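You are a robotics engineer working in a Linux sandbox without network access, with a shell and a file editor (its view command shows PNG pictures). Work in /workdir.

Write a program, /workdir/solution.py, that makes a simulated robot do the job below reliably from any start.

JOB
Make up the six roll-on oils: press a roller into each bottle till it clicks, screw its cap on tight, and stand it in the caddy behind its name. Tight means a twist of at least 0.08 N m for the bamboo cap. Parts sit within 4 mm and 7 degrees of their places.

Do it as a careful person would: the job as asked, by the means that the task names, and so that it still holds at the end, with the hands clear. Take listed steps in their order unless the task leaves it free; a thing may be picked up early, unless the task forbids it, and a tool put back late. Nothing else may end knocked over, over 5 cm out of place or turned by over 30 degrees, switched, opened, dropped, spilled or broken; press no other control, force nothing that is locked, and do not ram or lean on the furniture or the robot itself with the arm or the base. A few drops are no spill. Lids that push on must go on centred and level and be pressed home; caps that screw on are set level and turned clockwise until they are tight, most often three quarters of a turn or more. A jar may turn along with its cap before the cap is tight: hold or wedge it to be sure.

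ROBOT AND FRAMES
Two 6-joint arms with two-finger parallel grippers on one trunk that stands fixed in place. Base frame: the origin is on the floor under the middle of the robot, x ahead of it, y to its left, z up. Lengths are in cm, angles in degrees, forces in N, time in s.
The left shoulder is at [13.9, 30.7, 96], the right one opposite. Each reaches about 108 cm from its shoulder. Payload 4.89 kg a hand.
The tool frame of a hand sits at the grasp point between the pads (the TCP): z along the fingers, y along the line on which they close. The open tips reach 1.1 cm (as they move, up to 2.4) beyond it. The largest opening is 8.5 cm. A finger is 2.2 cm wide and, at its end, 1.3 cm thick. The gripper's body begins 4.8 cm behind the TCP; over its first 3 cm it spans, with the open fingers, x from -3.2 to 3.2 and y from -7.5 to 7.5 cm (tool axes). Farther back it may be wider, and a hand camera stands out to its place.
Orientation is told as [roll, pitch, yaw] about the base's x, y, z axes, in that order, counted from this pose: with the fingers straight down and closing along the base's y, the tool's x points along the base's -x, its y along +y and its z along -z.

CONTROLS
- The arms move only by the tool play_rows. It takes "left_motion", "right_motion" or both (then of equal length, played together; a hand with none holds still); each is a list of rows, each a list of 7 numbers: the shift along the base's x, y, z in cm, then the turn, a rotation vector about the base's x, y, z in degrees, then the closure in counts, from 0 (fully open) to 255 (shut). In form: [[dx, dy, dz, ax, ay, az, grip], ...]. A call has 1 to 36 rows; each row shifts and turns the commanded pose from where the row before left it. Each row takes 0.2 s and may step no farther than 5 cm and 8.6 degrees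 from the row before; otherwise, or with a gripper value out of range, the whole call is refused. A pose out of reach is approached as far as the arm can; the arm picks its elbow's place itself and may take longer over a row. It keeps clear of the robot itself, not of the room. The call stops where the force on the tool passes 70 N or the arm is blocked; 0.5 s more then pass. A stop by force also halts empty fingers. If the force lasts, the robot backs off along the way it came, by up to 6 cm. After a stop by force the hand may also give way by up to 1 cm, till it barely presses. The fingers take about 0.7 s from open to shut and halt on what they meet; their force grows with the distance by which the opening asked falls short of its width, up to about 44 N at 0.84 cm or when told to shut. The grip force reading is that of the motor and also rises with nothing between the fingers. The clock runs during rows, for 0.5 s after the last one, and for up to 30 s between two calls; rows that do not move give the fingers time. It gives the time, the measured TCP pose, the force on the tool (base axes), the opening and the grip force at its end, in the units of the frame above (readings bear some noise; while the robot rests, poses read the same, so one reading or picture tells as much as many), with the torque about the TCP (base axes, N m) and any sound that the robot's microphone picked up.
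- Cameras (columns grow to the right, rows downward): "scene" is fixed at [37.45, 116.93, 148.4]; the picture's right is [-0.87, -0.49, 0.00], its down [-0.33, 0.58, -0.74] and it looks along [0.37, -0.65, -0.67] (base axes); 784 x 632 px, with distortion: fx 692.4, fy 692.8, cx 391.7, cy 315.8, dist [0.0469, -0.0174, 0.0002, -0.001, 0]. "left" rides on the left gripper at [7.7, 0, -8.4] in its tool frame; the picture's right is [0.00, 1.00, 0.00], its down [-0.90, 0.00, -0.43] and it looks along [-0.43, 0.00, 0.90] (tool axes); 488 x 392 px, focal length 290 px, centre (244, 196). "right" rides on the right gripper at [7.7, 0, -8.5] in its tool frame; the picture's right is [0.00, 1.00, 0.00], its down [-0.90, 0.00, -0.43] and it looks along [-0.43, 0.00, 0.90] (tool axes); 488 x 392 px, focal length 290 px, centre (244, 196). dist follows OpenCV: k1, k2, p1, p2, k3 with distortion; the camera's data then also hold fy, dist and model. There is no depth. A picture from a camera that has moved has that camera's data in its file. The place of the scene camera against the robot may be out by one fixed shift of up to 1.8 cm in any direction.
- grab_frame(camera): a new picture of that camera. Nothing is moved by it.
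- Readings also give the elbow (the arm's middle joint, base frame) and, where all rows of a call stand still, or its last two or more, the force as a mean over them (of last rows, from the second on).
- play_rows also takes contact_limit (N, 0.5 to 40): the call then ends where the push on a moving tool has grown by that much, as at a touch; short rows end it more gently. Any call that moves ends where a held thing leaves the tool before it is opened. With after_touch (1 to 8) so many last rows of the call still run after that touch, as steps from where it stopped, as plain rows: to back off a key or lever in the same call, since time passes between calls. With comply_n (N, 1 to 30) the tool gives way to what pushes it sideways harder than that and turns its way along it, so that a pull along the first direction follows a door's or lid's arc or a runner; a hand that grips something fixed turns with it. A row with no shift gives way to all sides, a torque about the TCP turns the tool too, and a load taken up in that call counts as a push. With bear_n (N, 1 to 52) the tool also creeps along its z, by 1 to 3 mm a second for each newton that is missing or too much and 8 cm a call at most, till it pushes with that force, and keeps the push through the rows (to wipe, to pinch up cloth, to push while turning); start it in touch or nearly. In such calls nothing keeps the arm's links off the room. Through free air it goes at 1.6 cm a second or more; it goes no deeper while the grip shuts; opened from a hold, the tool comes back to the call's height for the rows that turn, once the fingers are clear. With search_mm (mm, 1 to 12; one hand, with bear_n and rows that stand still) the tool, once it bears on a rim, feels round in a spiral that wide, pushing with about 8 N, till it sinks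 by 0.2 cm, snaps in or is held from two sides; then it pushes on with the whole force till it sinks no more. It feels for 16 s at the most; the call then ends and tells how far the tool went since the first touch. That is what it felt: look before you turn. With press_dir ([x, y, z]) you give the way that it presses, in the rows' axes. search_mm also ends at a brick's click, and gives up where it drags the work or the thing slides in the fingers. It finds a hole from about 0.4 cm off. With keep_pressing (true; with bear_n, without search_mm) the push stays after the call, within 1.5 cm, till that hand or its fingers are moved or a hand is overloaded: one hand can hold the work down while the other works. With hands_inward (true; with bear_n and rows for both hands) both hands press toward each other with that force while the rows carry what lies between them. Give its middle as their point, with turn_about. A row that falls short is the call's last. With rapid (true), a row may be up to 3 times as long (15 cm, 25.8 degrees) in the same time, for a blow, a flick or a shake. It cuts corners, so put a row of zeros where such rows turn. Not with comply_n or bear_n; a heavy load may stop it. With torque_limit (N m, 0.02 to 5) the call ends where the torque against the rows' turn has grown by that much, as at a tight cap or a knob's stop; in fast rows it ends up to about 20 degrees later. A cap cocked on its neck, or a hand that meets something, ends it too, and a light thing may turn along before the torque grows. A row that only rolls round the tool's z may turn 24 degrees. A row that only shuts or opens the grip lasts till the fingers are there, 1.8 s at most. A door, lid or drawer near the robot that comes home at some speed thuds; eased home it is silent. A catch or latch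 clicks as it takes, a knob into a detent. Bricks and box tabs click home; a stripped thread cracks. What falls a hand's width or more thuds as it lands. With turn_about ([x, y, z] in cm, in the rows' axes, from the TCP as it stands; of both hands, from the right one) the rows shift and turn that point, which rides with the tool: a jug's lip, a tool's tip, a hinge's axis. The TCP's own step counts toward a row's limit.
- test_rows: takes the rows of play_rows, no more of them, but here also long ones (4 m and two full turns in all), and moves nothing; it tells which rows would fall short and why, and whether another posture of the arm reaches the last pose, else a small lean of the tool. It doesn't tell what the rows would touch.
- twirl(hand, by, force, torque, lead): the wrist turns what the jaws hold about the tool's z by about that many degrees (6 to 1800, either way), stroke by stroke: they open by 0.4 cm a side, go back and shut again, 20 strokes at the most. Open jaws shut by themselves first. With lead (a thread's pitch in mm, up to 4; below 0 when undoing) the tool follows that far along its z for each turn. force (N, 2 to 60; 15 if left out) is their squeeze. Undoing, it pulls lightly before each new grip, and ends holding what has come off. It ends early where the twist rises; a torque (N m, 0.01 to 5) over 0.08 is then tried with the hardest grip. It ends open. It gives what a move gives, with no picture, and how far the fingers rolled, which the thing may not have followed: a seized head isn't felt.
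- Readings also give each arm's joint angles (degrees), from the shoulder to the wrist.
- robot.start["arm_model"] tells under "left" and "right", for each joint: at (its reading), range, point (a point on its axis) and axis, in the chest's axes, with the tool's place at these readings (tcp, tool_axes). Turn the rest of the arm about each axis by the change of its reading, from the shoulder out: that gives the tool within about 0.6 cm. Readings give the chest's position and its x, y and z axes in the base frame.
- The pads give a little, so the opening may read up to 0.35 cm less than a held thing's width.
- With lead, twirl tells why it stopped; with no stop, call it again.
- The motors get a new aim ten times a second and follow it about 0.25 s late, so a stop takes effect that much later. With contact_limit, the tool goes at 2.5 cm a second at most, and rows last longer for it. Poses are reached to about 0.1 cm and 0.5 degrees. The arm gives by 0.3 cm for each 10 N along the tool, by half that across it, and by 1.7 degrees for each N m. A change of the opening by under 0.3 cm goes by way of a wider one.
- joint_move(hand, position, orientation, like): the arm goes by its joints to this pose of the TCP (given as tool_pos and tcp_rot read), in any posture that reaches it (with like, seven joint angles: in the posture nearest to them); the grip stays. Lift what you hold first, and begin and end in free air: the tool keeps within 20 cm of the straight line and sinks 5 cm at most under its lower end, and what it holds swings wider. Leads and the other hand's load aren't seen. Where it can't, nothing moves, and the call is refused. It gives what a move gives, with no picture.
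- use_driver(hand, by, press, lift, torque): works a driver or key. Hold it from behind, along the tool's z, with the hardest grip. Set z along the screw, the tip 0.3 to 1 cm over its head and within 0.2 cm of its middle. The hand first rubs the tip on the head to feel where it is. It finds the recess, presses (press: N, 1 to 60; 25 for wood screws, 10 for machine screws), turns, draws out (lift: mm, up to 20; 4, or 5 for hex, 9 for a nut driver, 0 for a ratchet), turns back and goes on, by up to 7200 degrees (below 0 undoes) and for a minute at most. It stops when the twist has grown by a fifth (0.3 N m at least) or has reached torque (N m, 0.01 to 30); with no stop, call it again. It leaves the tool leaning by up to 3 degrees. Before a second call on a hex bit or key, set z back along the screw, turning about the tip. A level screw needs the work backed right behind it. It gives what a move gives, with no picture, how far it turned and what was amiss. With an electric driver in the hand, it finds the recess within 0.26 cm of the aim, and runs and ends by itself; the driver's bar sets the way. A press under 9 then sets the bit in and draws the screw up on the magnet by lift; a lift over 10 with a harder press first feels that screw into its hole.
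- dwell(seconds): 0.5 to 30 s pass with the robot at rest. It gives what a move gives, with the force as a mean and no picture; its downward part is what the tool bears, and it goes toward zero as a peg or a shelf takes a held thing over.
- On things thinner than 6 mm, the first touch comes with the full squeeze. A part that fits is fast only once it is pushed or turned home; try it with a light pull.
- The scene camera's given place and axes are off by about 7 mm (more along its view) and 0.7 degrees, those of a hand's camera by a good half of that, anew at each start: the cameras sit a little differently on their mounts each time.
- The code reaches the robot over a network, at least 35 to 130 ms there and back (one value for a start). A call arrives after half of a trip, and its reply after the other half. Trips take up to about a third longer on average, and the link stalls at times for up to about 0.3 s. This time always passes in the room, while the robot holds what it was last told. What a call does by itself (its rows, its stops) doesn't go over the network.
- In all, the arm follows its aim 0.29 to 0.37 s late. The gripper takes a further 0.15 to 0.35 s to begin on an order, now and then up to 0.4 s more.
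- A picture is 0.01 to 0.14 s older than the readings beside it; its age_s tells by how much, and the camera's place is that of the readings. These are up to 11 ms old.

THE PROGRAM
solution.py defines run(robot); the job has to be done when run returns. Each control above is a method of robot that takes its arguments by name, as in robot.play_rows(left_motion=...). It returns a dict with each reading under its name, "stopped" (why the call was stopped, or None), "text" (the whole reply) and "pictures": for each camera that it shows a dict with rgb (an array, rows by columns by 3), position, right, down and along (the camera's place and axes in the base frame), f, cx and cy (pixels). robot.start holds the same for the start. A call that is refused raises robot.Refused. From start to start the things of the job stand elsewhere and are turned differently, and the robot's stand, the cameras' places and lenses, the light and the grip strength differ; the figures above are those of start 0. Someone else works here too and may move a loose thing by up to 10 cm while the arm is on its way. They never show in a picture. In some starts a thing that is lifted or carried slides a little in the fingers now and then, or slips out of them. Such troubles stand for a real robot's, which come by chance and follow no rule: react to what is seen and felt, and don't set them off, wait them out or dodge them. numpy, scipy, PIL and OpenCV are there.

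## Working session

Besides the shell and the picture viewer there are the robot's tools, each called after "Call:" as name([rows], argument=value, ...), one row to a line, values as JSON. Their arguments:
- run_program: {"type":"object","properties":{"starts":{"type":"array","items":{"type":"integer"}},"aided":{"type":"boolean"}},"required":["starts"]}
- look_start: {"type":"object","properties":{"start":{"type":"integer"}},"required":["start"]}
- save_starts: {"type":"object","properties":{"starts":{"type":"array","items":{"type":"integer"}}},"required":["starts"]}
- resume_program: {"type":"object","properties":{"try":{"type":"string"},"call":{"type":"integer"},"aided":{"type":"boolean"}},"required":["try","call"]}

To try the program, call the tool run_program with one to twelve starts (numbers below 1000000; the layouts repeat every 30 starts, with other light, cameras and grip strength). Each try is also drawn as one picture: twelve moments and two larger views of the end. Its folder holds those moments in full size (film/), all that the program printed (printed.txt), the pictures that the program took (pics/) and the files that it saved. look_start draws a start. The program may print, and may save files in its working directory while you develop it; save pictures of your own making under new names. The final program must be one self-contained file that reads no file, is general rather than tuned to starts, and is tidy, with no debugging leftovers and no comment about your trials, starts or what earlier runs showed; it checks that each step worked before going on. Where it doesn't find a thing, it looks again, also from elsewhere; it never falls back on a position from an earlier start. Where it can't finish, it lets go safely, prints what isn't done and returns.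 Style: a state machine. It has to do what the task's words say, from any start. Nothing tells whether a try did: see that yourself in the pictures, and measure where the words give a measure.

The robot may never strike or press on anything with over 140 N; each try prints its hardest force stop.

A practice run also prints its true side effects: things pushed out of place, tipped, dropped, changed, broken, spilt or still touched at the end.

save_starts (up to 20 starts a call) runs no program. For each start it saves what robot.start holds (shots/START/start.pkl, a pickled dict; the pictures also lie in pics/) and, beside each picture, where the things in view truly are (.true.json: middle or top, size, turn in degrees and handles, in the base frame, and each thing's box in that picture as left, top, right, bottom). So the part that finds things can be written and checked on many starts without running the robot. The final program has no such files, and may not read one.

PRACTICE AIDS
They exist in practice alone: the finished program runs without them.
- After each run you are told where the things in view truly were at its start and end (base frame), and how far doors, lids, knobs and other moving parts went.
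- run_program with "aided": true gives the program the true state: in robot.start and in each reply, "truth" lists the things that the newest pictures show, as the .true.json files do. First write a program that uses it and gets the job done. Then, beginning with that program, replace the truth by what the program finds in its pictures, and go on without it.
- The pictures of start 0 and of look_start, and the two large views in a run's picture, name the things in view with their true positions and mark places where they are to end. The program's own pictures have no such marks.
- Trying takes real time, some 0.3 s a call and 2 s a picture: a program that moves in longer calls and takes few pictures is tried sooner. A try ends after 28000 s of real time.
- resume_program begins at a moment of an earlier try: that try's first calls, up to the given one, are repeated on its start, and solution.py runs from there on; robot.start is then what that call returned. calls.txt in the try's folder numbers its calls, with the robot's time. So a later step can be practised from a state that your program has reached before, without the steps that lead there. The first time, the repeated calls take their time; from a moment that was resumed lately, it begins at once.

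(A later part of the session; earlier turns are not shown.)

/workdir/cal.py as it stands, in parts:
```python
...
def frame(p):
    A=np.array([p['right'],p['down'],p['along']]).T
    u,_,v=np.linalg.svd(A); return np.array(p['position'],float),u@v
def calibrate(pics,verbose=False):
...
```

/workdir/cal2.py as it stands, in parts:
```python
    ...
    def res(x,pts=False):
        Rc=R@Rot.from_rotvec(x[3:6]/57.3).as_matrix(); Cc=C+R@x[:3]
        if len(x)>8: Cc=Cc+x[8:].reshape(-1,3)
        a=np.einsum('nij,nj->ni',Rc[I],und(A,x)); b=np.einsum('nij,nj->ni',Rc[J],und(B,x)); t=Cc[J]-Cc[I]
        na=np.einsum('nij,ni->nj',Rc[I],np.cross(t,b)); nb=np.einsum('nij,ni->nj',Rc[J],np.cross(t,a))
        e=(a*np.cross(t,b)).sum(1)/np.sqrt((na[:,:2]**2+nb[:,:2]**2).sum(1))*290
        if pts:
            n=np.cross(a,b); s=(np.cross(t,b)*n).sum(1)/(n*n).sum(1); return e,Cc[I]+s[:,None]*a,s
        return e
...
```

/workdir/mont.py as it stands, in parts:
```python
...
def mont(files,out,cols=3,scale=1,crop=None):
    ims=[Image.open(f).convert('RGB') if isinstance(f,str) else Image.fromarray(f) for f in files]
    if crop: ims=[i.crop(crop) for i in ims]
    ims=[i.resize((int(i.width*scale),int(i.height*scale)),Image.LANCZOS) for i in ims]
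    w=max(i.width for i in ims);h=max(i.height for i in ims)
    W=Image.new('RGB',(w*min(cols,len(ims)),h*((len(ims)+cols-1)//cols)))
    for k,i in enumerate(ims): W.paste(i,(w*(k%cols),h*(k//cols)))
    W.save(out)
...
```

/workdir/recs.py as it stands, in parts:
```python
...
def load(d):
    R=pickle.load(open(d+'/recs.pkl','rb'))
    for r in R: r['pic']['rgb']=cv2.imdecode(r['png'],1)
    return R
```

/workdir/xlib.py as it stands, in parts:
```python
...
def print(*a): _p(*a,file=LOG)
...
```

View /workdir/v/a.png

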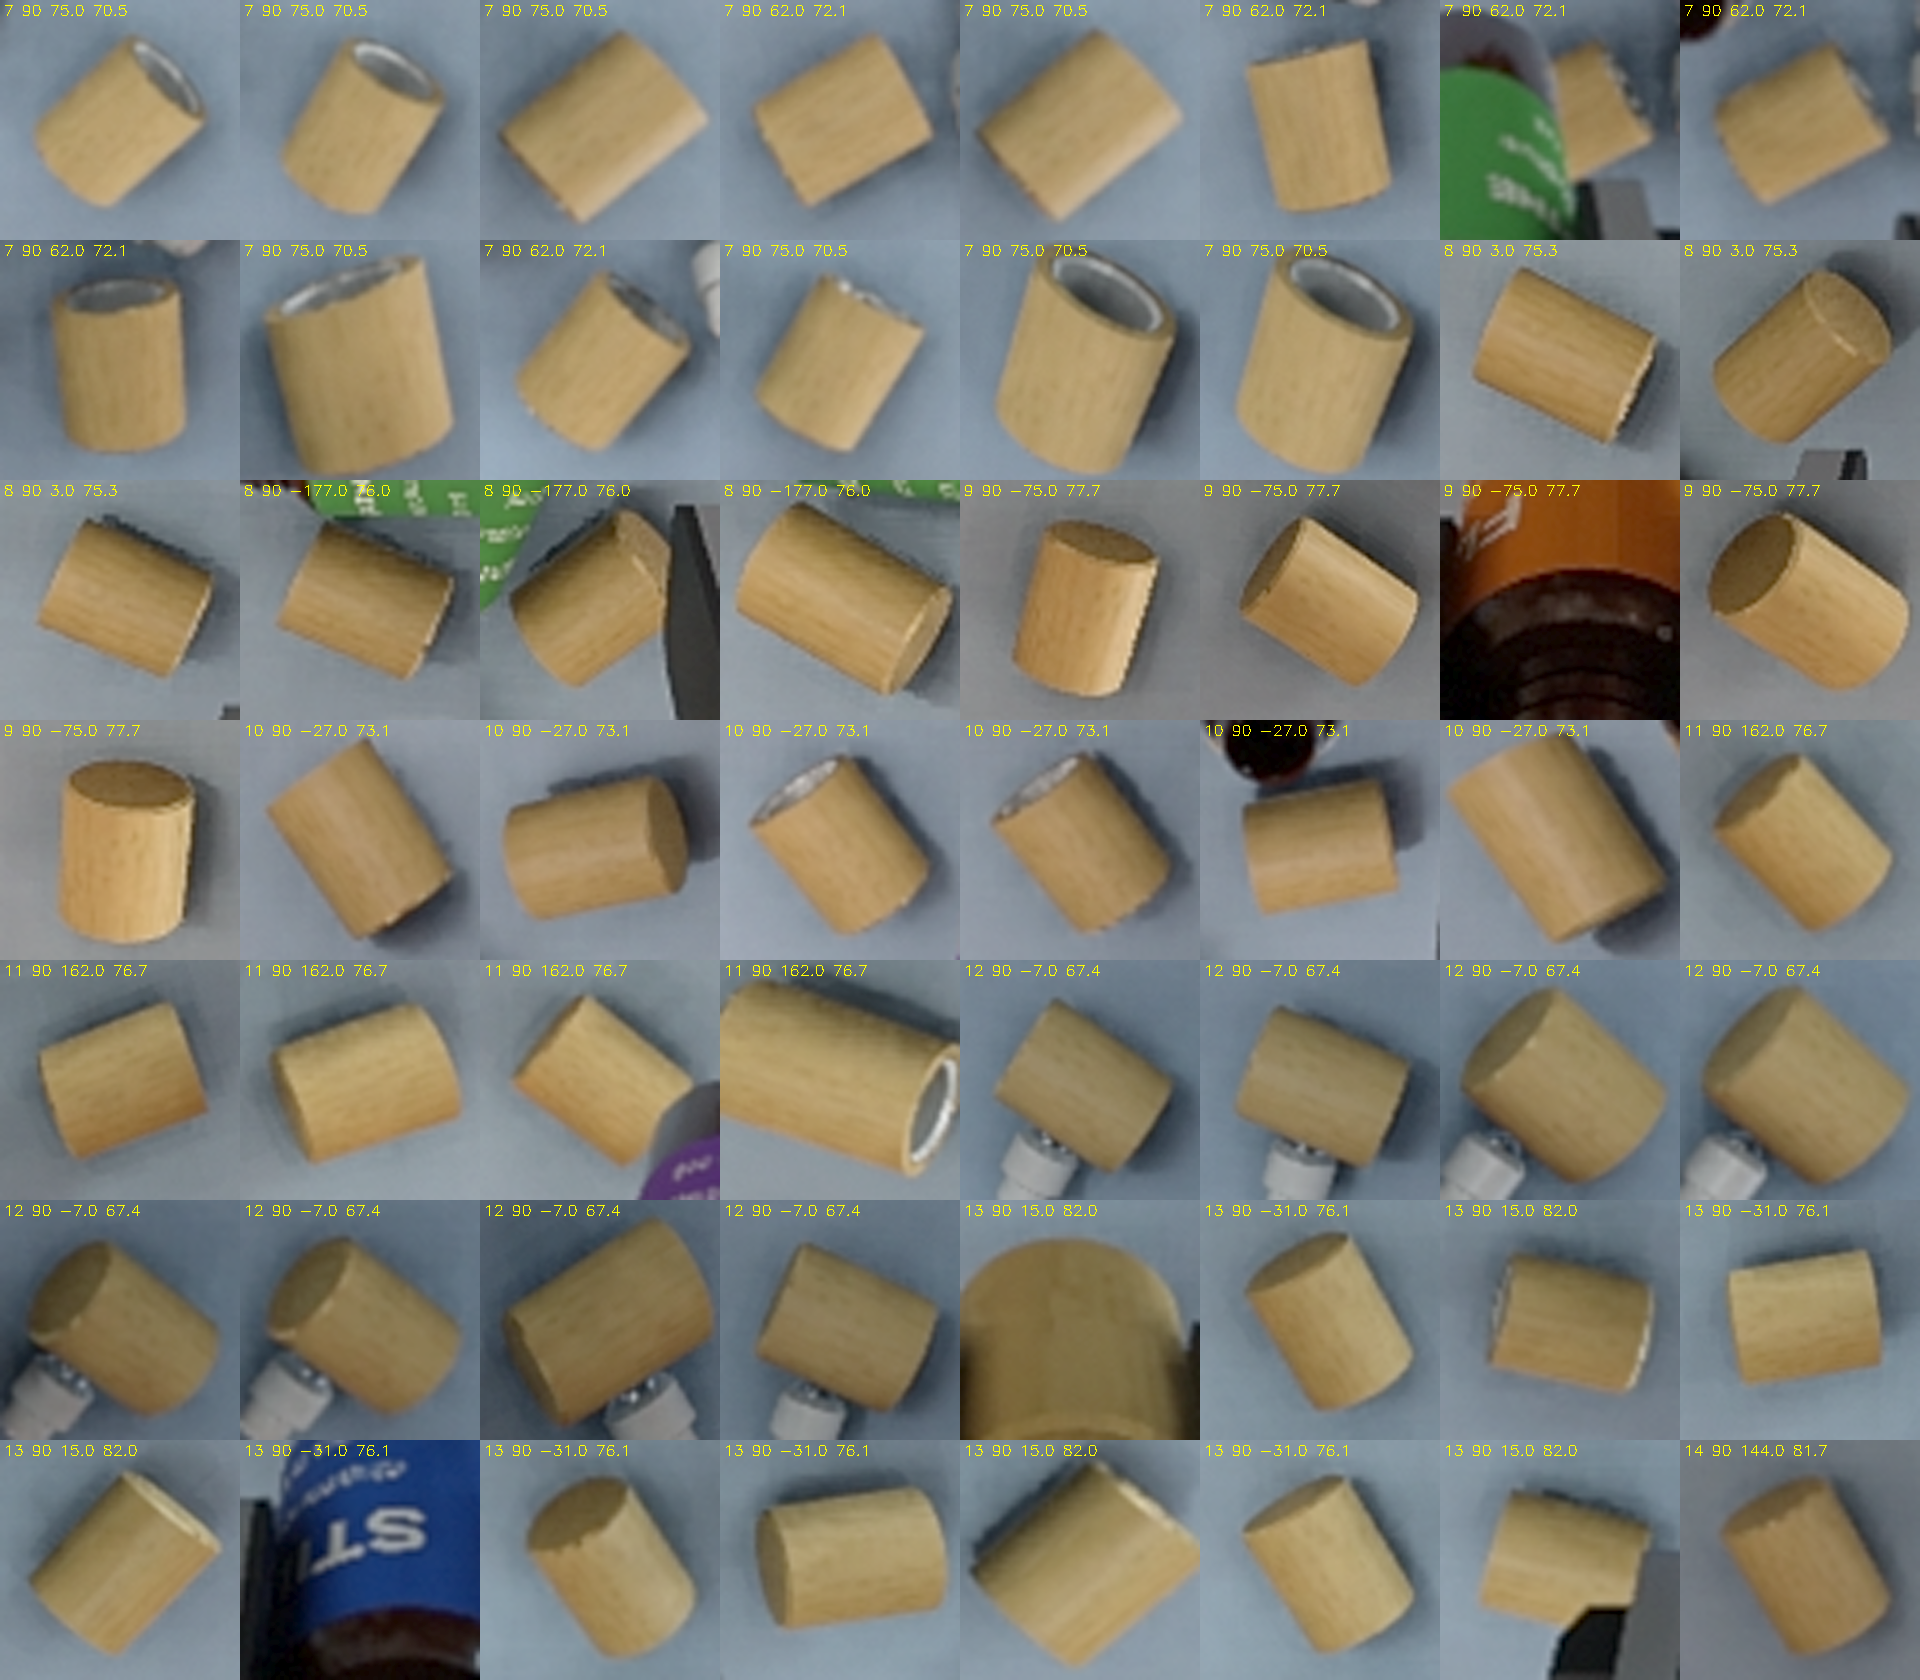

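```bash
mkdir -p /workdir/src && cd /workdir && cat > src/a_base.py <<'E'
"""Make up six roll-on oils.

The left hand looks, fetches and screws. The right hand lies level at the table's edge and serves as a
vise for the bottle in work. Lengths are in cm, angles in degrees, forces in N, all in the base frame.
"""
from dataclasses import dataclass, replace
from itertools import combinations, product

import cv2
import numpy as np
from scipy import ndimage
from scipy.optimize import least_squares
from scipy.spatial.transform import Rotation

X, Y, Z = np.eye(3)
DOWN = np.diag([-1.0, 1.0, -1.0])

# The oils in the order of their names along the caddy.
OILS = ("red", "orange", "yellow", "green", "blue", "purple")

# Each part as convex pieces of (height, radius) rings. An "oil" is a bottle with its cap on.
SHAPES = {
    "roller": ([(0, 0.53), (0.8, 0.53)], [(0.8, 0.75), (1.7, 0.75), (1.9, 0.55), (2.25, 0.15)]),
    "cap": ([(0, 1.3), (3.1, 1.3)],),
    "bottle": ([(0, 1.3), (5.6, 1.3), (6.2, 0.8)], [(6.2, 0.8), (7.4, 0.8)]),
    "oil": ([(0, 1.3), (9.4, 1.3)],),
}
LENGTH = {kind: pieces[-1][-1][0] for kind, pieces in SHAPES.items()}
RADIUS = {kind: max(r for piece in pieces for _, r in piece) for kind, pieces in SHAPES.items()}

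CADDY_SIZE = (35.0, 8.0, 3.2)
CADDY_PITCH = 5.6
HOLE_ROW, HOLE_DEPTH = 1.2, 2.2
NAME_ROW, NAME_SIZE = -2.2, (4.8, 2.0)
BOARD_HEIGHT, BOARD_HOLE_FLOOR = 1.8, 1.0

# The stretch in front of the left arm in which things are looked for: x from, x to, y from, y to.
WORK_AREA = (56.0, 108.0, 2.0, 122.0)


# ---------------------------------------------------------------------------------------- geometry

def turn(axis, degrees):
    return Rotation.from_rotvec(np.asarray(axis, float) * np.radians(degrees)).as_matrix()


def heading(degrees):
    return turn(Z, degrees) @ X


def bearing(vector):
    return np.degrees(np.arctan2(vector[1], vector[0]))


def unit(vector):
    return vector / np.linalg.norm(vector)


def wrap(degrees):
    return (degrees + 180) % 360 - 180


def apart(a, b):
    """Distance as seen from above."""
    return np.linalg.norm((np.asarray(a) - b)[..., :2], axis=-1)


def lattice(*axes):
    return np.stack(np.meshgrid(*axes, indexing="ij"), -1).reshape(-1, len(axes))


def climb(score, start, steps, levels):
    """Pattern search for the highest score; the steps are halved at each level."""
    best, steps = np.array(start, float), np.array(steps, float)
    top = score(best)
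    for _ in range(levels):
        for _ in range(8):
            before = top
            for step in np.diag(steps)[steps > 0]:
                for trial in (best + step, best - step):
                    value = score(trial)
                    if value > top:
                        best, top = trial, value
                        break
            if top == before:
                break
        steps /= 2
    return best, top


@dataclass(eq=False)
class Part:
    """A round part; its axis points from its foot to its top."""
    kind: str
    middle: np.ndarray
    axis: np.ndarray
    colour: str = ""

    @property
    def tilt(self):
        return np.degrees(np.arccos(np.clip(self.axis[2], -1, 1)))

    @property
    def upright(self):
        return self.tilt < 1

    def at(self, height):
        return self.middle + np.multiply.outer(height - LENGTH[self.kind] / 2, self.axis)

    def rings(self, profile, count=20):
        across = unit(np.cross(self.axis, Z if abs(self.axis[2]) < 0.9 else X))
        angles = np.linspace(0, 2 * np.pi, count, endpoint=False)
        circle = np.outer(np.cos(angles), across) + np.outer(np.sin(angles), np.cross(self.axis, across))
        heights, radii = np.array(profile, float).T
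        return (self.at(heights)[:, None] + radii[:, None, None] * circle).reshape(-1, 3)

    def pieces(self):
        return [self.rings(profile) for profile in SHAPES[self.kind]]

    def surface(self):
        heights, radii = np.concatenate(SHAPES[self.kind]).T
        levels = np.linspace(0, heights[-1], int(heights[-1] / 0.7) + 2)
        return self.rings(np.c_[levels, np.interp(levels, heights, radii)], 12)

    def distance(self, point):
        """From a point to the part's axis."""
        height = (point - self.at(0)) @ self.axis
        return np.linalg.norm(point - self.at(np.clip(height, 0, LENGTH[self.kind])))


@dataclass
class Block:
    """A box on the table, given by the middle of its top."""
    top: np.ndarray
    yaw: float
    size: tuple

    def place(self, along, across):
        u, v = heading(self.yaw), heading(self.yaw + 90)
        return self.top + np.multiply.outer(along, u) + np.multiply.outer(across, v)

    def covers(self, points, margin=0.0):
        local = np.abs((points - self.top) @ turn(Z, self.yaw))
        return (local[..., 0] < self.size[0] / 2 + margin) & (local[..., 1] < self.size[1] / 2 + margin)

    def surface(self):
        spans = [np.linspace(-side / 2, side / 2, int(side / 0.7) + 2) for side in self.size[:2]]
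        top = self.place(*lattice(*spans).T)
        rim = top[~self.covers(top, -0.1)]
        return np.vstack([top] + [rim - Z * drop for drop in np.arange(0.7, self.size[2], 0.7)])


def slot(colour):
    """How far from the caddy's middle the name and the hole of an oil are."""
    return (OILS.index(colour) - 2.5) * CADDY_PITCH


# ----------------------------------------------------------------------------------------- gripper

def tip_reach(opening):
    """How far the fingertips stand beyond the TCP; they swing on links."""
    return np.sqrt(5.75 ** 2 - (opening / 2 - 0.57) ** 2) - 3.3


def finger_boxes(opening):
    """Boxes (low corner, high corner) in the tool frame that hold the finger on the +y side."""
    tip, half = tip_reach(opening), opening / 2
    return [((-1.15, half, tip - 3.2), (1.15, half + 1.6, tip)),
            ((-1.5, half - 0.2, tip - 5.1), (1.5, min(half + 3.3, 7.5), tip - 3.2)),
            ((-2.0, 0.0, -7.8), (2.0, min(half + 5.3, 7.5), tip - 5.1))]


E
cat > src/b_vision.py <<'E'
# ------------------------------------------------------------------------------------------ vision

# Mean and spread of warmth, greenness and lightness (log ratios), all counted from the table's.
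COLOURS = {
    "table": ((0.0, 0.0, -0.1), (0.06, 0.03, 0.3)),
    "white": ((0.23, 0.0, -0.1), (0.08, 0.03, 0.45)),
    "wood": ((0.85, 0.13, -0.4), (0.18, 0.05, 0.6)),
    "walnut": ((0.85, -0.05, -0.9), (0.15, 0.04, 0.35)),
    "glass": ((0.3, -0.08, -1.5), (0.4, 0.12, 0.55)),
    "red": ((1.35, -0.5, -0.7), (0.35, 0.13, 0.6)),
    "orange": ((1.65, 0.12, -0.4), (0.3, 0.12, 0.6)),
    "yellow": ((1.75, 0.58, -0.4), (0.35, 0.12, 0.6)),
    "green": ((0.22, 0.6, -0.6), (0.2, 0.18, 0.6)),
    "blue": ((-0.85, -0.09, -0.6), (0.3, 0.08, 0.6)),
    "purple": ((-0.08, -0.55, -0.4), (0.15, 0.16, 0.6)),
}


def camera_pose(picture, mount):
    """Place and axes of the hand camera, set right by the error of its mount."""
    u, _, v = np.linalg.svd(np.array([picture["right"], picture["down"], picture["along"]]).T)
    axes = u @ v
    return picture["position"] + axes @ mount[:3], axes @ Rotation.from_rotvec(mount[3:], degrees=True).as_matrix()


def camera_rays(picture, pixels):
    flat = (pixels + 0.5 - [picture["cx"], picture["cy"]]) / picture["f"]
    return np.concatenate([flat, np.ones_like(flat[..., :1])], -1)


def calibrate(pictures):
    """The mount error that makes matched features agree, and the places of these features."""
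    sift, features = cv2.SIFT_create(contrastThreshold=0.02), []
    for picture in pictures:
        grey = cv2.cvtColor(picture["rgb"], cv2.COLOR_RGB2GRAY)
        clear = np.full(grey.shape, 255, np.uint8)
        clear[235:, :160] = clear[235:, 328:] = clear[370:] = 0
        keys, descriptors = sift.detectAndCompute(grey, clear)
        if len(keys) > 1:
            features.append((picture, camera_rays(picture, np.array([key.pt for key in keys]) - 0.25), descriptors))
    pairs = [(i, j, features[i][1][best.queryIdx], features[j][1][best.trainIdx])
             for i, j in combinations(range(len(features)), 2)
             for best, second in cv2.BFMatcher().knnMatch(features[i][2], features[j][2], k=2)
             if best.distance < 0.75 * second.distance]
    first, second, ray_a, ray_b = map(np.array, zip(*pairs))

    def triangulate(mount):
        eyes, axes = map(np.array, zip(*[camera_pose(feature[0], mount) for feature in features]))
        a, b = np.einsum("nij,nj->ni", axes[first], ray_a), np.einsum("nij,nj->ni", axes[second], ray_b)
        base = eyes[second] - eyes[first]
        line_a = np.einsum("nij,ni->nj", axes[first], np.cross(base, b))
        line_b = np.einsum("nij,ni->nj", axes[second], np.cross(base, a))
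        miss = (line_a * ray_a).sum(1) / np.sqrt((line_a ** 2 + line_b ** 2)[:, :2].sum(1)) * pictures[0]["f"]
        normal = np.cross(a, b)
        depth = (np.cross(base, b) * normal).sum(1) / ((normal ** 2).sum(1) + 1e-12)
        return miss, depth, eyes[first] + depth[:, None] * a

    mount = np.zeros(6)
    miss, depth, _ = triangulate(mount)
    sound = (np.abs(miss) < 12) & (depth > 8) & (depth < 150)
    for scale in (3.0, 1.0, 0.4):
        mount = least_squares(lambda m: np.r_[triangulate(m)[0][sound], m / 2], mount,
                              loss="cauchy", f_scale=scale).x
    miss, _, points = triangulate(mount)
    return mount, points[sound & (np.abs(miss) < 1)]


def in_work_area(points):
    x, y = points[..., 0], points[..., 1]
    return (x > WORK_AREA[0]) & (x < WORK_AREA[1]) & (y > WORK_AREA[2]) & (y < WORK_AREA[3])


class View:
    """A picture of the hand camera as one map for each colour; NaN where the fingers hide the scene."""

    def __init__(self, picture, tool, opening, mount, table):
        self.eye, self.axes = camera_pose(picture, mount)
        self.focal, self.centre = picture["f"], np.array([picture["cx"], picture["cy"]]) - 0.5
        height, width = picture["rgb"].shape[:2]
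        hidden = np.zeros((height, width), np.uint8)
        for box, side in product(finger_boxes(opening), (1, -1)):
            corners = tool[0] + (lattice(*zip(*box)) * [1, side, 1]) @ tool[1].T
            cv2.fillConvexPoly(hidden, cv2.convexHull(self.project(corners).astype(np.int32)), 1)
        hidden = cv2.dilate(hidden, np.ones((7, 7))) > 0
        rays = camera_rays(picture, np.stack(np.meshgrid(np.arange(width), np.arange(height)), -1)) @ self.axes.T
        ground = self.eye + rays * (table - self.eye[2]) / np.minimum(rays[..., 2:], -1e-3)
        tint = self.tint(picture["rgb"], in_work_area(ground) & ~hidden)
        cost = np.array([(((tint - np.float32(mean)) / np.float32(spread)) ** 2).sum(-1)
                         for mean, spread in COLOURS.values()])
        share = np.exp((cost.min(0) - cost) / 2)
        share /= share.sum(0)
        share[:, hidden] = np.nan
        self.maps = dict(zip(COLOURS, share))
        self.maps["roller"], self.maps["cap"] = self.maps["white"], self.maps["wood"]
        self.maps["bottle"] = sum(self.maps[name] for name in OILS + ("glass", "walnut"))
        self.maps["oil"] = self.maps["bottle"] + self.maps["wood"]

    @staticmethod
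    def tint(rgb, area):
        """Warmth, greenness and lightness against those of the table nearby, the bluest large surface."""
        red, green, blue = np.log(cv2.GaussianBlur(rgb.astype(np.float32), (0, 0), 0.7) + 6).transpose(2, 0, 1)
        values = np.dstack([red - blue, green - (red + blue) / 2, (red + green + blue) / 3])
        sample = values[area if area.any() else ~area]
        sample = sample[sample[:, 2] > np.median(sample[:, 2]) - 0.5]
        table = np.median(sample[np.abs(sample[:, 0] - np.percentile(sample[:, 0], 25)) < 0.1], 0)
        for limit, reach in ((0.18, 5), (0.09, 2)):
            tint = values - table
            bare = area & (np.abs(tint[..., 0]) < limit) & (np.abs(tint[..., 1]) < 0.06) & (tint[..., 2] > -0.5)
            sums = np.dstack([values, np.ones_like(red)]) * bare[..., None]
            sums = cv2.resize(sums, None, fx=0.125, fy=0.125, interpolation=cv2.INTER_AREA)
            sums = cv2.resize(cv2.GaussianBlur(sums, (0, 0), reach), red.shape[::-1])
            table = (sums[..., :3] + 0.01 * table) / (sums[..., 3:] + 0.01)
        return values - table

    def project(self, points):
        local = (points - self.eye) @ self.axes
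        return local[..., :2] / np.maximum(local[..., 2:], 0.1) * self.focal + self.centre

    def sample(self, name, points):
        pixels = np.moveaxis(self.project(points)[..., ::-1], -1, 0)
        return ndimage.map_coordinates(self.maps[name], pixels, order=1, cval=np.nan)

    def sees(self, part):
        return np.isfinite(self.sample("table", part.surface())).mean() > 0.9

    def outline(self, pieces, name, blur):
        """How well the outline of these pieces follows the edge of a colour, from -1 to 1."""
        shapes = [self.project(piece) for piece in pieces]
        sigma = blur * self.focal / np.linalg.norm(pieces[0][0] - self.eye)
        every = np.vstack(shapes)
        low = np.maximum(every.min(0) - 2.5 * sigma, 0).astype(int)
        high = np.maximum(every.max(0) + 2.5 * sigma + 2, 0).astype(int)
        patch = self.maps[name][low[1]:high[1], low[0]:high[0]]
        if not patch.size:
            return 0.0
        mask = np.zeros((2 * patch.shape[0], 2 * patch.shape[1]), np.uint8)
        for shape in shapes:
            corners = np.round((shape - low + 0.25) * 32).astype(np.int32)
            cv2.fillConvexPoly(mask, cv2.convexHull(corners), 255, cv2.LINE_8, 4)
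        mask = cv2.resize(mask, patch.shape[::-1], interpolation=cv2.INTER_AREA).astype(np.float32)
        weight = mask - cv2.GaussianBlur(mask, (0, 0), sigma)
        return np.nansum(weight * (patch - 0.5)) / (np.abs(weight).sum() / 2 + 1)


def average(values, axis=None, least=1):
    """The mean of the values that aren't NaN; zero where there are too few."""
    count = np.isfinite(values).sum(axis)
    return np.nansum(values, axis) / np.maximum(count, 1) * (count >= least)


def vote(views, name, points, least=2):
    """The share of the views that show a colour at each point."""
    return average(np.array([view.sample(name, points) for view in views]), 0, least)


def is_absent(part, views):
    """Whether a view shows the bare table where the part should hide it."""
    core = part.rings([(LENGTH[part.kind] * share, 0.3) for share in (0.35, 0.5, 0.65)], 6)
    return any(average(view.sample("table", core), least=12) > 0.5 for view in views)


def fit_part(part, views, steps, levels, blur):
    """Shift and turn a part (steps in x, y, z, bearing and tilt) till its outline fits the views best."""
    def posed(pose):
        return replace(part, middle=pose[:3], axis=turn(Z, pose[3]) @ turn(Y, pose[4]) @ Z)

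    def score(pose):
        pieces = posed(pose).pieces()
        return np.mean([view.outline(pieces, part.kind, blur) for view in views])

    pose, value = climb(score, [*part.middle, bearing(part.axis), part.tilt], steps, levels)
    return posed(pose), value


def fit_caddy(caddy, views, free_height):
    """Lay the six name plates onto their colours. Gives the caddy and how well they fit."""
    half_long, half_wide = np.array(NAME_SIZE) / 2
    ends, sides = lattice((-1, 1), np.linspace(-0.7, 0.7, 8)), lattice(np.linspace(-2, 2, 10), (-1, 1))

    def border(offset):
        return np.vstack([ends * [half_long + offset, 1], sides * [1, half_wide + offset]])

    def posed(pose):
        return replace(caddy, top=pose[:3], yaw=pose[3])

    def score(pose, band):
        along, across = np.stack([border(-band), border(band)]).transpose(2, 0, 1)
        plates = {colour: posed(pose).place(slot(colour) + along, NAME_ROW + across) for colour in OILS}
        values = np.array([view.sample(colour, points) for view in views for colour, points in plates.items()])
        return average(values[:, 0] - values[:, 1], least=40)

    pose = [*caddy.top, caddy.yaw]
    for band, levels in ((0.5, 2), (0.2, 2), (0.08, 3)):
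        pose, _ = climb(lambda p: score(p, band), pose, np.array([1, 1, free_height, 4]) * band * 0.8, levels)
    return posed(pose), score(pose, 0.25)


class Scene:
    """What is known of the table and the things on it."""
    CELL = 0.25

    def __init__(self, features):
        heights = features[in_work_area(features), 2]
        level = max(heights, key=lambda height: (np.abs(heights - height) < 0.3).sum())
        self.table = np.median(heights[np.abs(heights - level) < 0.5]) - CADDY_SIZE[2]
        self.card = self.find_card(features)
        spans = np.arange(*WORK_AREA[:2], self.CELL), np.arange(*WORK_AREA[2:], self.CELL)
        self.grid = lattice(*spans, [0.0]).reshape(len(spans[0]), len(spans[1]), 3)
        self.inland = None
        self.caddy = self.board = None
        self.parts = []

    def find_card(self, features):
        """Points on the face of the instruction card: the plane that holds most of the high features."""
        high = features[(features[:, 2] > self.table + 4) & (features[:, 1] > WORK_AREA[2])]
        if len(high) < 20:
            return np.zeros((0, 3))
        terms = np.c_[high[:, 1:], np.ones(len(high))]
        triples = np.random.default_rng(0).integers(len(high), size=(200, 3))
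        planes = [np.linalg.lstsq(terms[triple], high[triple, 0], rcond=None)[0] for triple in triples]
        on = max((np.abs(terms @ plane - high[:, 0]) < 0.6 for plane in planes), key=np.sum)
        plane = np.linalg.lstsq(terms[on], high[on, 0], rcond=None)[0]
        left, right = np.percentile(high[on, 1], [1, 99])
        face = lattice(np.arange(left - 5, right + 5), np.arange(self.table, self.table + 34))
        return np.c_[face @ plane[:2] + plane[2], face]

    def plane(self, height):
        return self.grid + Z * (self.table + height)

    def cell(self, point):
        index = np.round((point[:2] - self.grid[0, 0, :2]) / self.CELL).astype(int)
        return tuple(np.clip(index, 0, np.array(self.grid.shape[:2]) - 1))

    def largest_patch(self, votes, smooth):
        """The cells of the largest connected patch of high votes."""
        labels, count = ndimage.label(ndimage.gaussian_filter(votes, smooth / self.CELL) > 0.5)
        return labels == 1 + np.argmax(np.bincount(labels.ravel())[1:]) if count else labels > 0

    def find_block(self, views, names, height):
        votes = sum(vote(views, name, self.plane(height), 1) for name in names)
        points = self.grid[self.largest_patch(ndimage.grey_opening(votes, 15), 0.3)][:, :2]
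        if len(points) * self.CELL ** 2 < 40:
            return None
        (x, y), (length, width), yaw = cv2.minAreaRect(points.astype(np.float32))
        if width > length:
            length, width, yaw = width, length, yaw + 90
        return Block(np.array([x, y, self.table + height]), yaw, (length, width, height))

    def find_fixtures(self, views):
        """Find the table's outline, the board and the caddy. Tells whether the caddy was found."""
        bare = self.largest_patch(vote(views, "table", self.plane(0), 1), 0.3)
        top = np.zeros(bare.shape, np.uint8)
        cv2.fillConvexPoly(top, cv2.convexHull(np.argwhere(bare)[:, ::-1].astype(np.int32)), 1)
        self.inland = ndimage.distance_transform_edt(np.pad(top, 1))[1:-1, 1:-1] * self.CELL
        self.board = self.find_block(views, ("wood",), BOARD_HEIGHT)
        block = self.find_block(views, OILS + ("walnut", "glass"), CADDY_SIZE[2])
        if block is None:
            return False
        guesses = [Block(block.place(along, across), block.yaw + flip, CADDY_SIZE) for flip, along, across
                   in product((0, 180), np.arange(-3, 3.1), np.arange(-2, 2.1, 0.5))]
        guess = max(guesses, key=lambda caddy: sum(
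            vote(views, colour, caddy.place(slot(colour) + np.linspace(-2.4, 2.4, 7), NAME_ROW), 1).sum()
            for colour in OILS))
        self.caddy, fit = fit_caddy(guess, views, 1)
        return fit > 0.4

    def hole(self, colour):
        """The middle of the mouth of an oil's hole."""
        return self.caddy.place(slot(colour), HOLE_ROW)

    def ground(self, point):
        """The height of what a part at this place would rest on."""
        for block in (self.caddy, self.board):
            if block is not None and block.covers(point):
                return block.top[2]
        return self.table

    def peaks(self, views, name, height, area):
        points = self.plane(height)[area]
        for block in (self.caddy, self.board):
            if block is not None and name == "roller":
                points[block.covers(points), 2] += block.size[2] - 0.4
        votes = np.zeros(area.shape)
        votes[area] = vote(views, name, points)
        votes = ndimage.gaussian_filter(votes, (0.3 if name == "roller" else 0.6) / self.CELL)
        tops = (votes == ndimage.maximum_filter(votes, 7)) & (votes > 0.3)
        return sorted(zip(votes[tops], self.plane(height)[tops]), key=lambda peak: -peak[0])

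    def pose_at(self, kind, colour, point, views):
        """The pose in which a part near this point fits the views best, and how well."""
        length, ground = LENGTH[kind], self.ground(point)
        floors = [ground, self.table + BOARD_HOLE_FLOOR] if ground > self.table and kind == "roller" else [ground]
        standing = [Part(kind, np.r_[point[:2], floor + length / 2], Z, colour) for floor in floors]
        lying = Part(kind, np.r_[point[:2], ground + RADIUS[kind]], X, colour)
        views = [view for view in views if view.sees(standing[0]) or view.sees(lying)]
        views = sorted(views, key=lambda view: np.linalg.norm(view.eye - point))[:4]
        if len(views) < 2:
            return None, 0.0
        fits = [fit_part(part, views, (0.4, 0.4, 0, 0, 0), 2, 0.4) for part in standing]
        best = fit_part(max(fits, key=lambda fit: fit[1])[0], views, (0.1, 0.1, 0, 0, 0), 3, 0.2)
        if best[1] < SURE[kind] and not is_absent(lying, views[:0]):
            guesses = [replace(lying, axis=turn(Z, yaw) @ turn(Y, tilt) @ Z)
                       for yaw in range(0, 360, 30) for tilt in ((90, 135) if kind == "roller" else (90,))]
            fits = sorted((fit_part(part, views[:2], (0.4, 0.4, 0, 0, 0), 1, 0.4) for part in guesses),
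                          key=lambda fit: -fit[1])
            fits = [fit_part(part, views, (0.2, 0.2, 0, 12, 0), 3, 0.2) for part, _ in fits[:5]]
            fallen = fit_part(max(fits, key=lambda fit: fit[1])[0], views, (0.1, 0.1, 0.1, 3, 4), 3, 0.2)
            best = fallen if fallen[1] > best[1] + 0.03 else best
        return best


SURE = {"roller": 2, "cap": 2, "bottle": 2, "oil": 2}
E
cat > load.py <<'E'
import numpy as np, recs, glob, os, pickle, time, mont, cv2
np.set_printoptions(precision=2,suppress=True,linewidth=170)
import types,sys
S=types.ModuleType('S'); sys.modules['S']=S
exec(compile(''.join(open(f).read() for f in sorted(glob.glob('src/[a-y]_*.py'))),'all.py','exec'),S.__dict__)
open('all.py','w').write(''.join(open(f).read() for f in sorted(glob.glob('src/[a-y]_*.py'))))
def tool(r):
    L=r['last']; return np.array(L['left_tool_pos']),S.Rotation.from_euler('xyz',L['left_tcp_rot'],degrees=True).as_matrix()@S.DOWN
def view(r,m,t): return S.View(r['pic'],tool(r),r['last']['left_gripper_width'],m,t)
def getcal(d):
    R=recs.load(d); f=d+'/cal2.pkl'
    if not os.path.exists(f): pickle.dump(S.calibrate([r['pic'] for r in R[:10]]),open(f,'wb'))
    return R,*pickle.load(open(f,'rb'))
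DIRS=sorted(glob.glob('runs/00[79]_*'),key=lambda d:int(d.split('start')[1]))
PAL=np.array([(90,110,130),(255,255,255),(200,160,90),(90,50,20),(20,20,20),(255,0,0),(255,128,0),(255,255,0),(0,200,0),(0,0,255),(160,0,200)])
def classes(v):
    m=np.stack([v.maps[k] for k in S.COLOURS],-1); im=np.nan_to_num(m)@PAL; im[np.isnan(m[...,0])]=(0,90,90); return im.astype(np.uint8)
E
cat > t1.py <<'E'
from load import *
out=[]
for s,i in ((8,1),(8,10),(10,2),(12,5),(13,17),(15,4),(9,38),(16,11)):
    R,m,F=getcal(f'runs/009_start{s}'); t=time.time(); v=view(R[i],m,74); print(time.time()-t)
    out+=[R[i]['pic']['rgb'],classes(v)]
mont.mont(out,'v/a.png',4)
for d in DIRS:
    R,m,F=getcal(d); sc=S.Scene(F); V=[view(r,m,sc.table) for r in R[:10]]
    t=time.time(); ok=sc.find_fixtures(V); c=[t for t in R[1]['truth'] if 'caddy' in t['name']][0]
    print(d[-7:],round(sc.table,2),ok,sc.caddy.top-c['centre']-[0,0,1.6],round(S.wrap(sc.caddy.yaw-c['yaw']),1),sc.board.top,np.array(sc.board.size),'card',sc.card[[0,-34]].round(0).tolist(),'edge',sc.grid[:,200,0][sc.inland[:,200]>0][0],round(time.time()-t,1))
E
python t1.py
```

```text
0.2521953582763672
0.21506786346435547
0.21744680404663086
0.222029447555542
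0.20848679542541504
0.2169651985168457
0.19162654876708984
0.22913265228271484
_start1 73.95 True [ 0.09 -0.06  0.17] -1.5 [75.37 80.37 75.75] [13.75  9.25  1.8 ] card [[105.0, 22.0, 74.0], [109.0, 69.0, 74.0]] edge 59.75 2.3
_start2 74.01 True [-0.06  0.13  0.04] 0.2 [75.38 80.38 75.81] [13.75  9.25  1.8 ] card [[106.0, 25.0, 74.0], [107.0, 72.0, 74.0]] edge 59.5 2.3
_start3 73.94 True [ 0.02  0.11 -0.03] -0.6 [75.37 80.25 75.74] [14.    9.25  1.8 ] card [[104.0, 23.0, 74.0], [106.0, 71.0, 74.0]] edge 59.5 2.1
_start4 73.8 True [ 0.02 -0.04 -0.17] 0.4 [75.38 80.25 75.6 ] [14.    8.75  1.8 ] card [[106.0, 36.0, 74.0], [103.0, 83.0, 74.0]] edge 59.5 2.3
_start5 74.08 True [-0.02 -0.04 -0.03] 0.5 [75.87 75.85 75.88] [14.1  8.9  1.8] card [[100.0, 36.0, 74.0], [103.0, 83.0, 74.0]] edge 59.75 1.9
_start6 73.95 True [ 0.01  0.17 -0.14] -0.1 [75.38 80.25 75.75] [14.    9.25  1.8 ] card [[100.0, 24.0, 74.0], [103.0, 70.0, 74.0]] edge 59.75 2.7
_start7 73.88 True [-0.07  0.11 -0.18] 1.0 [75.38 80.12 75.68] [13.75  9.25  1.8 ] card [[103.0, 38.0, 74.0], [102.0, 86.0, 74.0]] edge 59.5 2.8
_start8 73.89 True [-0.09  0.06 -0.07] 0.8 [75.38 80.25 75.69] [14.    9.25  1.8 ] card [[99.0, 19.0, 74.0], [105.0, 67.0, 74.0]] edge 59.5 2.9
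_start9 74.06 True [-0.08  0.02  0.1 ] 0.7 [75.5  80.38 75.86] [13.75  8.5   1.8 ] card [[104.0, 18.0, 74.0], [108.0, 67.0, 74.0]] edge 59.75 2.7
start10 74.12 True [-0.19  0.1   0.16] 0.2 [75.37 80.37 75.92] [13.75  9.25  1.8 ] card [[103.0, 30.0, 74.0], [107.0, 78.0, 74.0]] edge 59.5 2.7
start11 73.99 True [-0.17  0.01 -0.01] 0.9 [75.38 80.12 75.79] [13.75  9.25  1.8 ] card [[108.0, 33.0, 74.0], [100.0, 80.0, 74.0]] edge 59.5 2.9
start12 73.99 True [0.17 0.01 0.12] -1.5 [75.38 80.25 75.79] [14.    9.25  1.8 ] card [[105.0, 32.0, 74.0], [103.0, 80.0, 74.0]] edge 59.5 2.2
start13 73.97 True [-0.11  0.18 -0.05] 0.7 [75.37 80.37 75.77] [13.75  9.25  1.8 ] card [[99.0, 36.0, 74.0], [105.0, 84.0, 74.0]] edge 59.5 2.0
start14 74.0 True [-0.14  0.11 -0.07] 0.2 [75.38 80.38 75.8 ] [13.75  9.25  1.8 ] card [[100.0, 25.0, 74.0], [101.0, 70.0, 74.0]] edge 59.5 2.7
start15 73.93 True [ 0.14 -0.01 -0.06] -0.6 [75.38 80.25 75.73] [14.    9.25  1.8 ] card [[104.0, 27.0, 74.0], [106.0, 75.0, 74.0]] edge 59.5 2.8
start16 74.1 True [-0.04  0.04  0.07] 0.9 [75.38 80.38 75.9 ] [13.75  9.25  1.8 ] card [[104.0, 23.0, 74.0], [105.0, 70.0, 74.0]] edge 59.5 2.9
```

View /workdir/v/a.png

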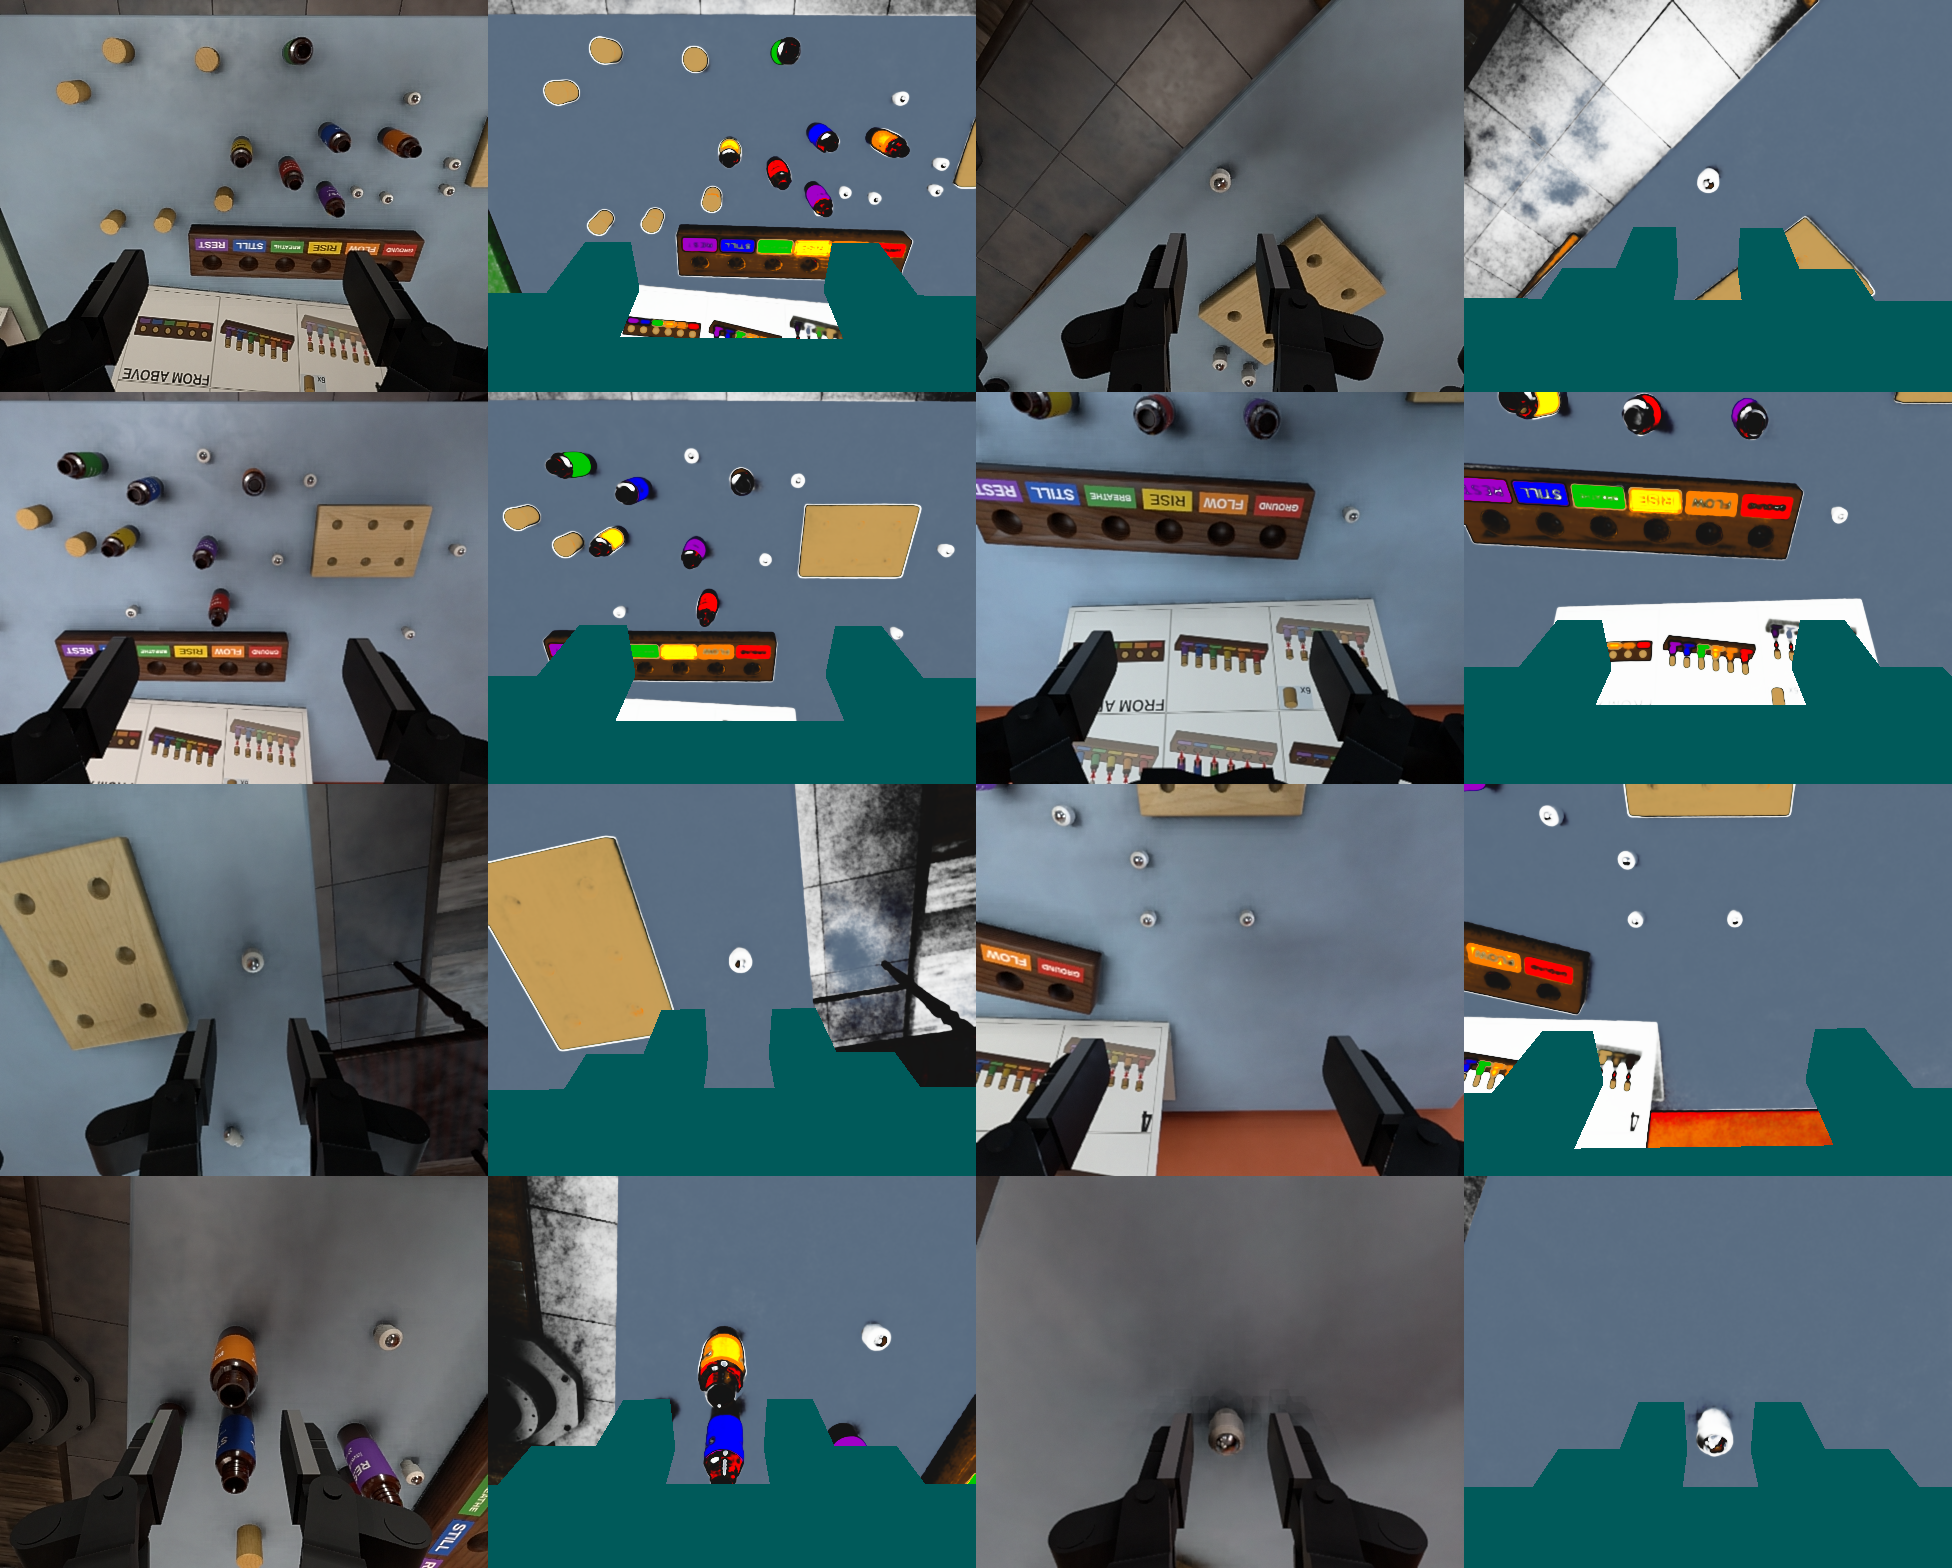

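```bash
cd /workdir && cat > t2.py <<'E'
from load import *
out=[]
def ortho(r,v,P): 
    uv=v.project(P).astype(np.float32); return cv2.remap(r['pic']['rgb'],uv[...,0],uv[...,1],cv2.INTER_CUBIC)
for d in (DIRS[0],DIRS[11]):
    R,m,F=getcal(d); sc=S.Scene(F); V=[view(r,m,sc.table) for r in R[:10]]
    sc.find_fixtures(V); c=[t for t in R[1]['truth'] if 'caddy' in t['name']][0]; print(c,sc.caddy)
    T=S.Block(np.array(c['centre'])+[0,0,1.6],c['yaw'],S.CADDY_SIZE)
    a,b=np.meshgrid(np.arange(-19,19,.04),np.arange(5,-5,-.04))
    for i in (5,7):
      for B in (T,sc.caddy):
        im=(255*(ortho(R[i],V[i],B.place(a,b))/255.)**.6).astype(np.uint8)
        for k in S.OILS:
            x=(S.slot(k)+19)*25
            cv2.rectangle(im,(int(x-60),int((5+1.2)*25)),(int(x+60),int((5+3.2)*25)),(255,255,255),1); cv2.circle(im,(int(x),int(3.8*25)),36,(255,255,255),1)
        cv2.rectangle(im,(37,25),(int(36.5*25),225),(255,255,255),1)
        out.append(im)
mont.mont(out,'v/a.png',2)
E
python t2.py
```

```text
{'name': 'walnut oil caddy', 'centre': [93.2, 49.8, 75.6], 'size': [35.0, 8.0, 3.2], 'yaw': -89.0, 'tilt': 0, 'foot_top_z': [74.0, 77.2]} Block(top=array([93.29, 49.74, 77.37]), yaw=np.float64(269.4622201685906), size=(35.0, 8.0, 3.2))
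{'name': 'walnut oil caddy', 'centre': [90.5, 48.4, 75.6], 'size': [35.0, 8.0, 3.2], 'yaw': -93.0, 'tilt': 0, 'foot_top_z': [74.0, 77.2]} Block(top=array([90.67, 48.41, 77.32]), yaw=np.float64(265.5472131347657), size=(35.0, 8.0, 3.2))
```

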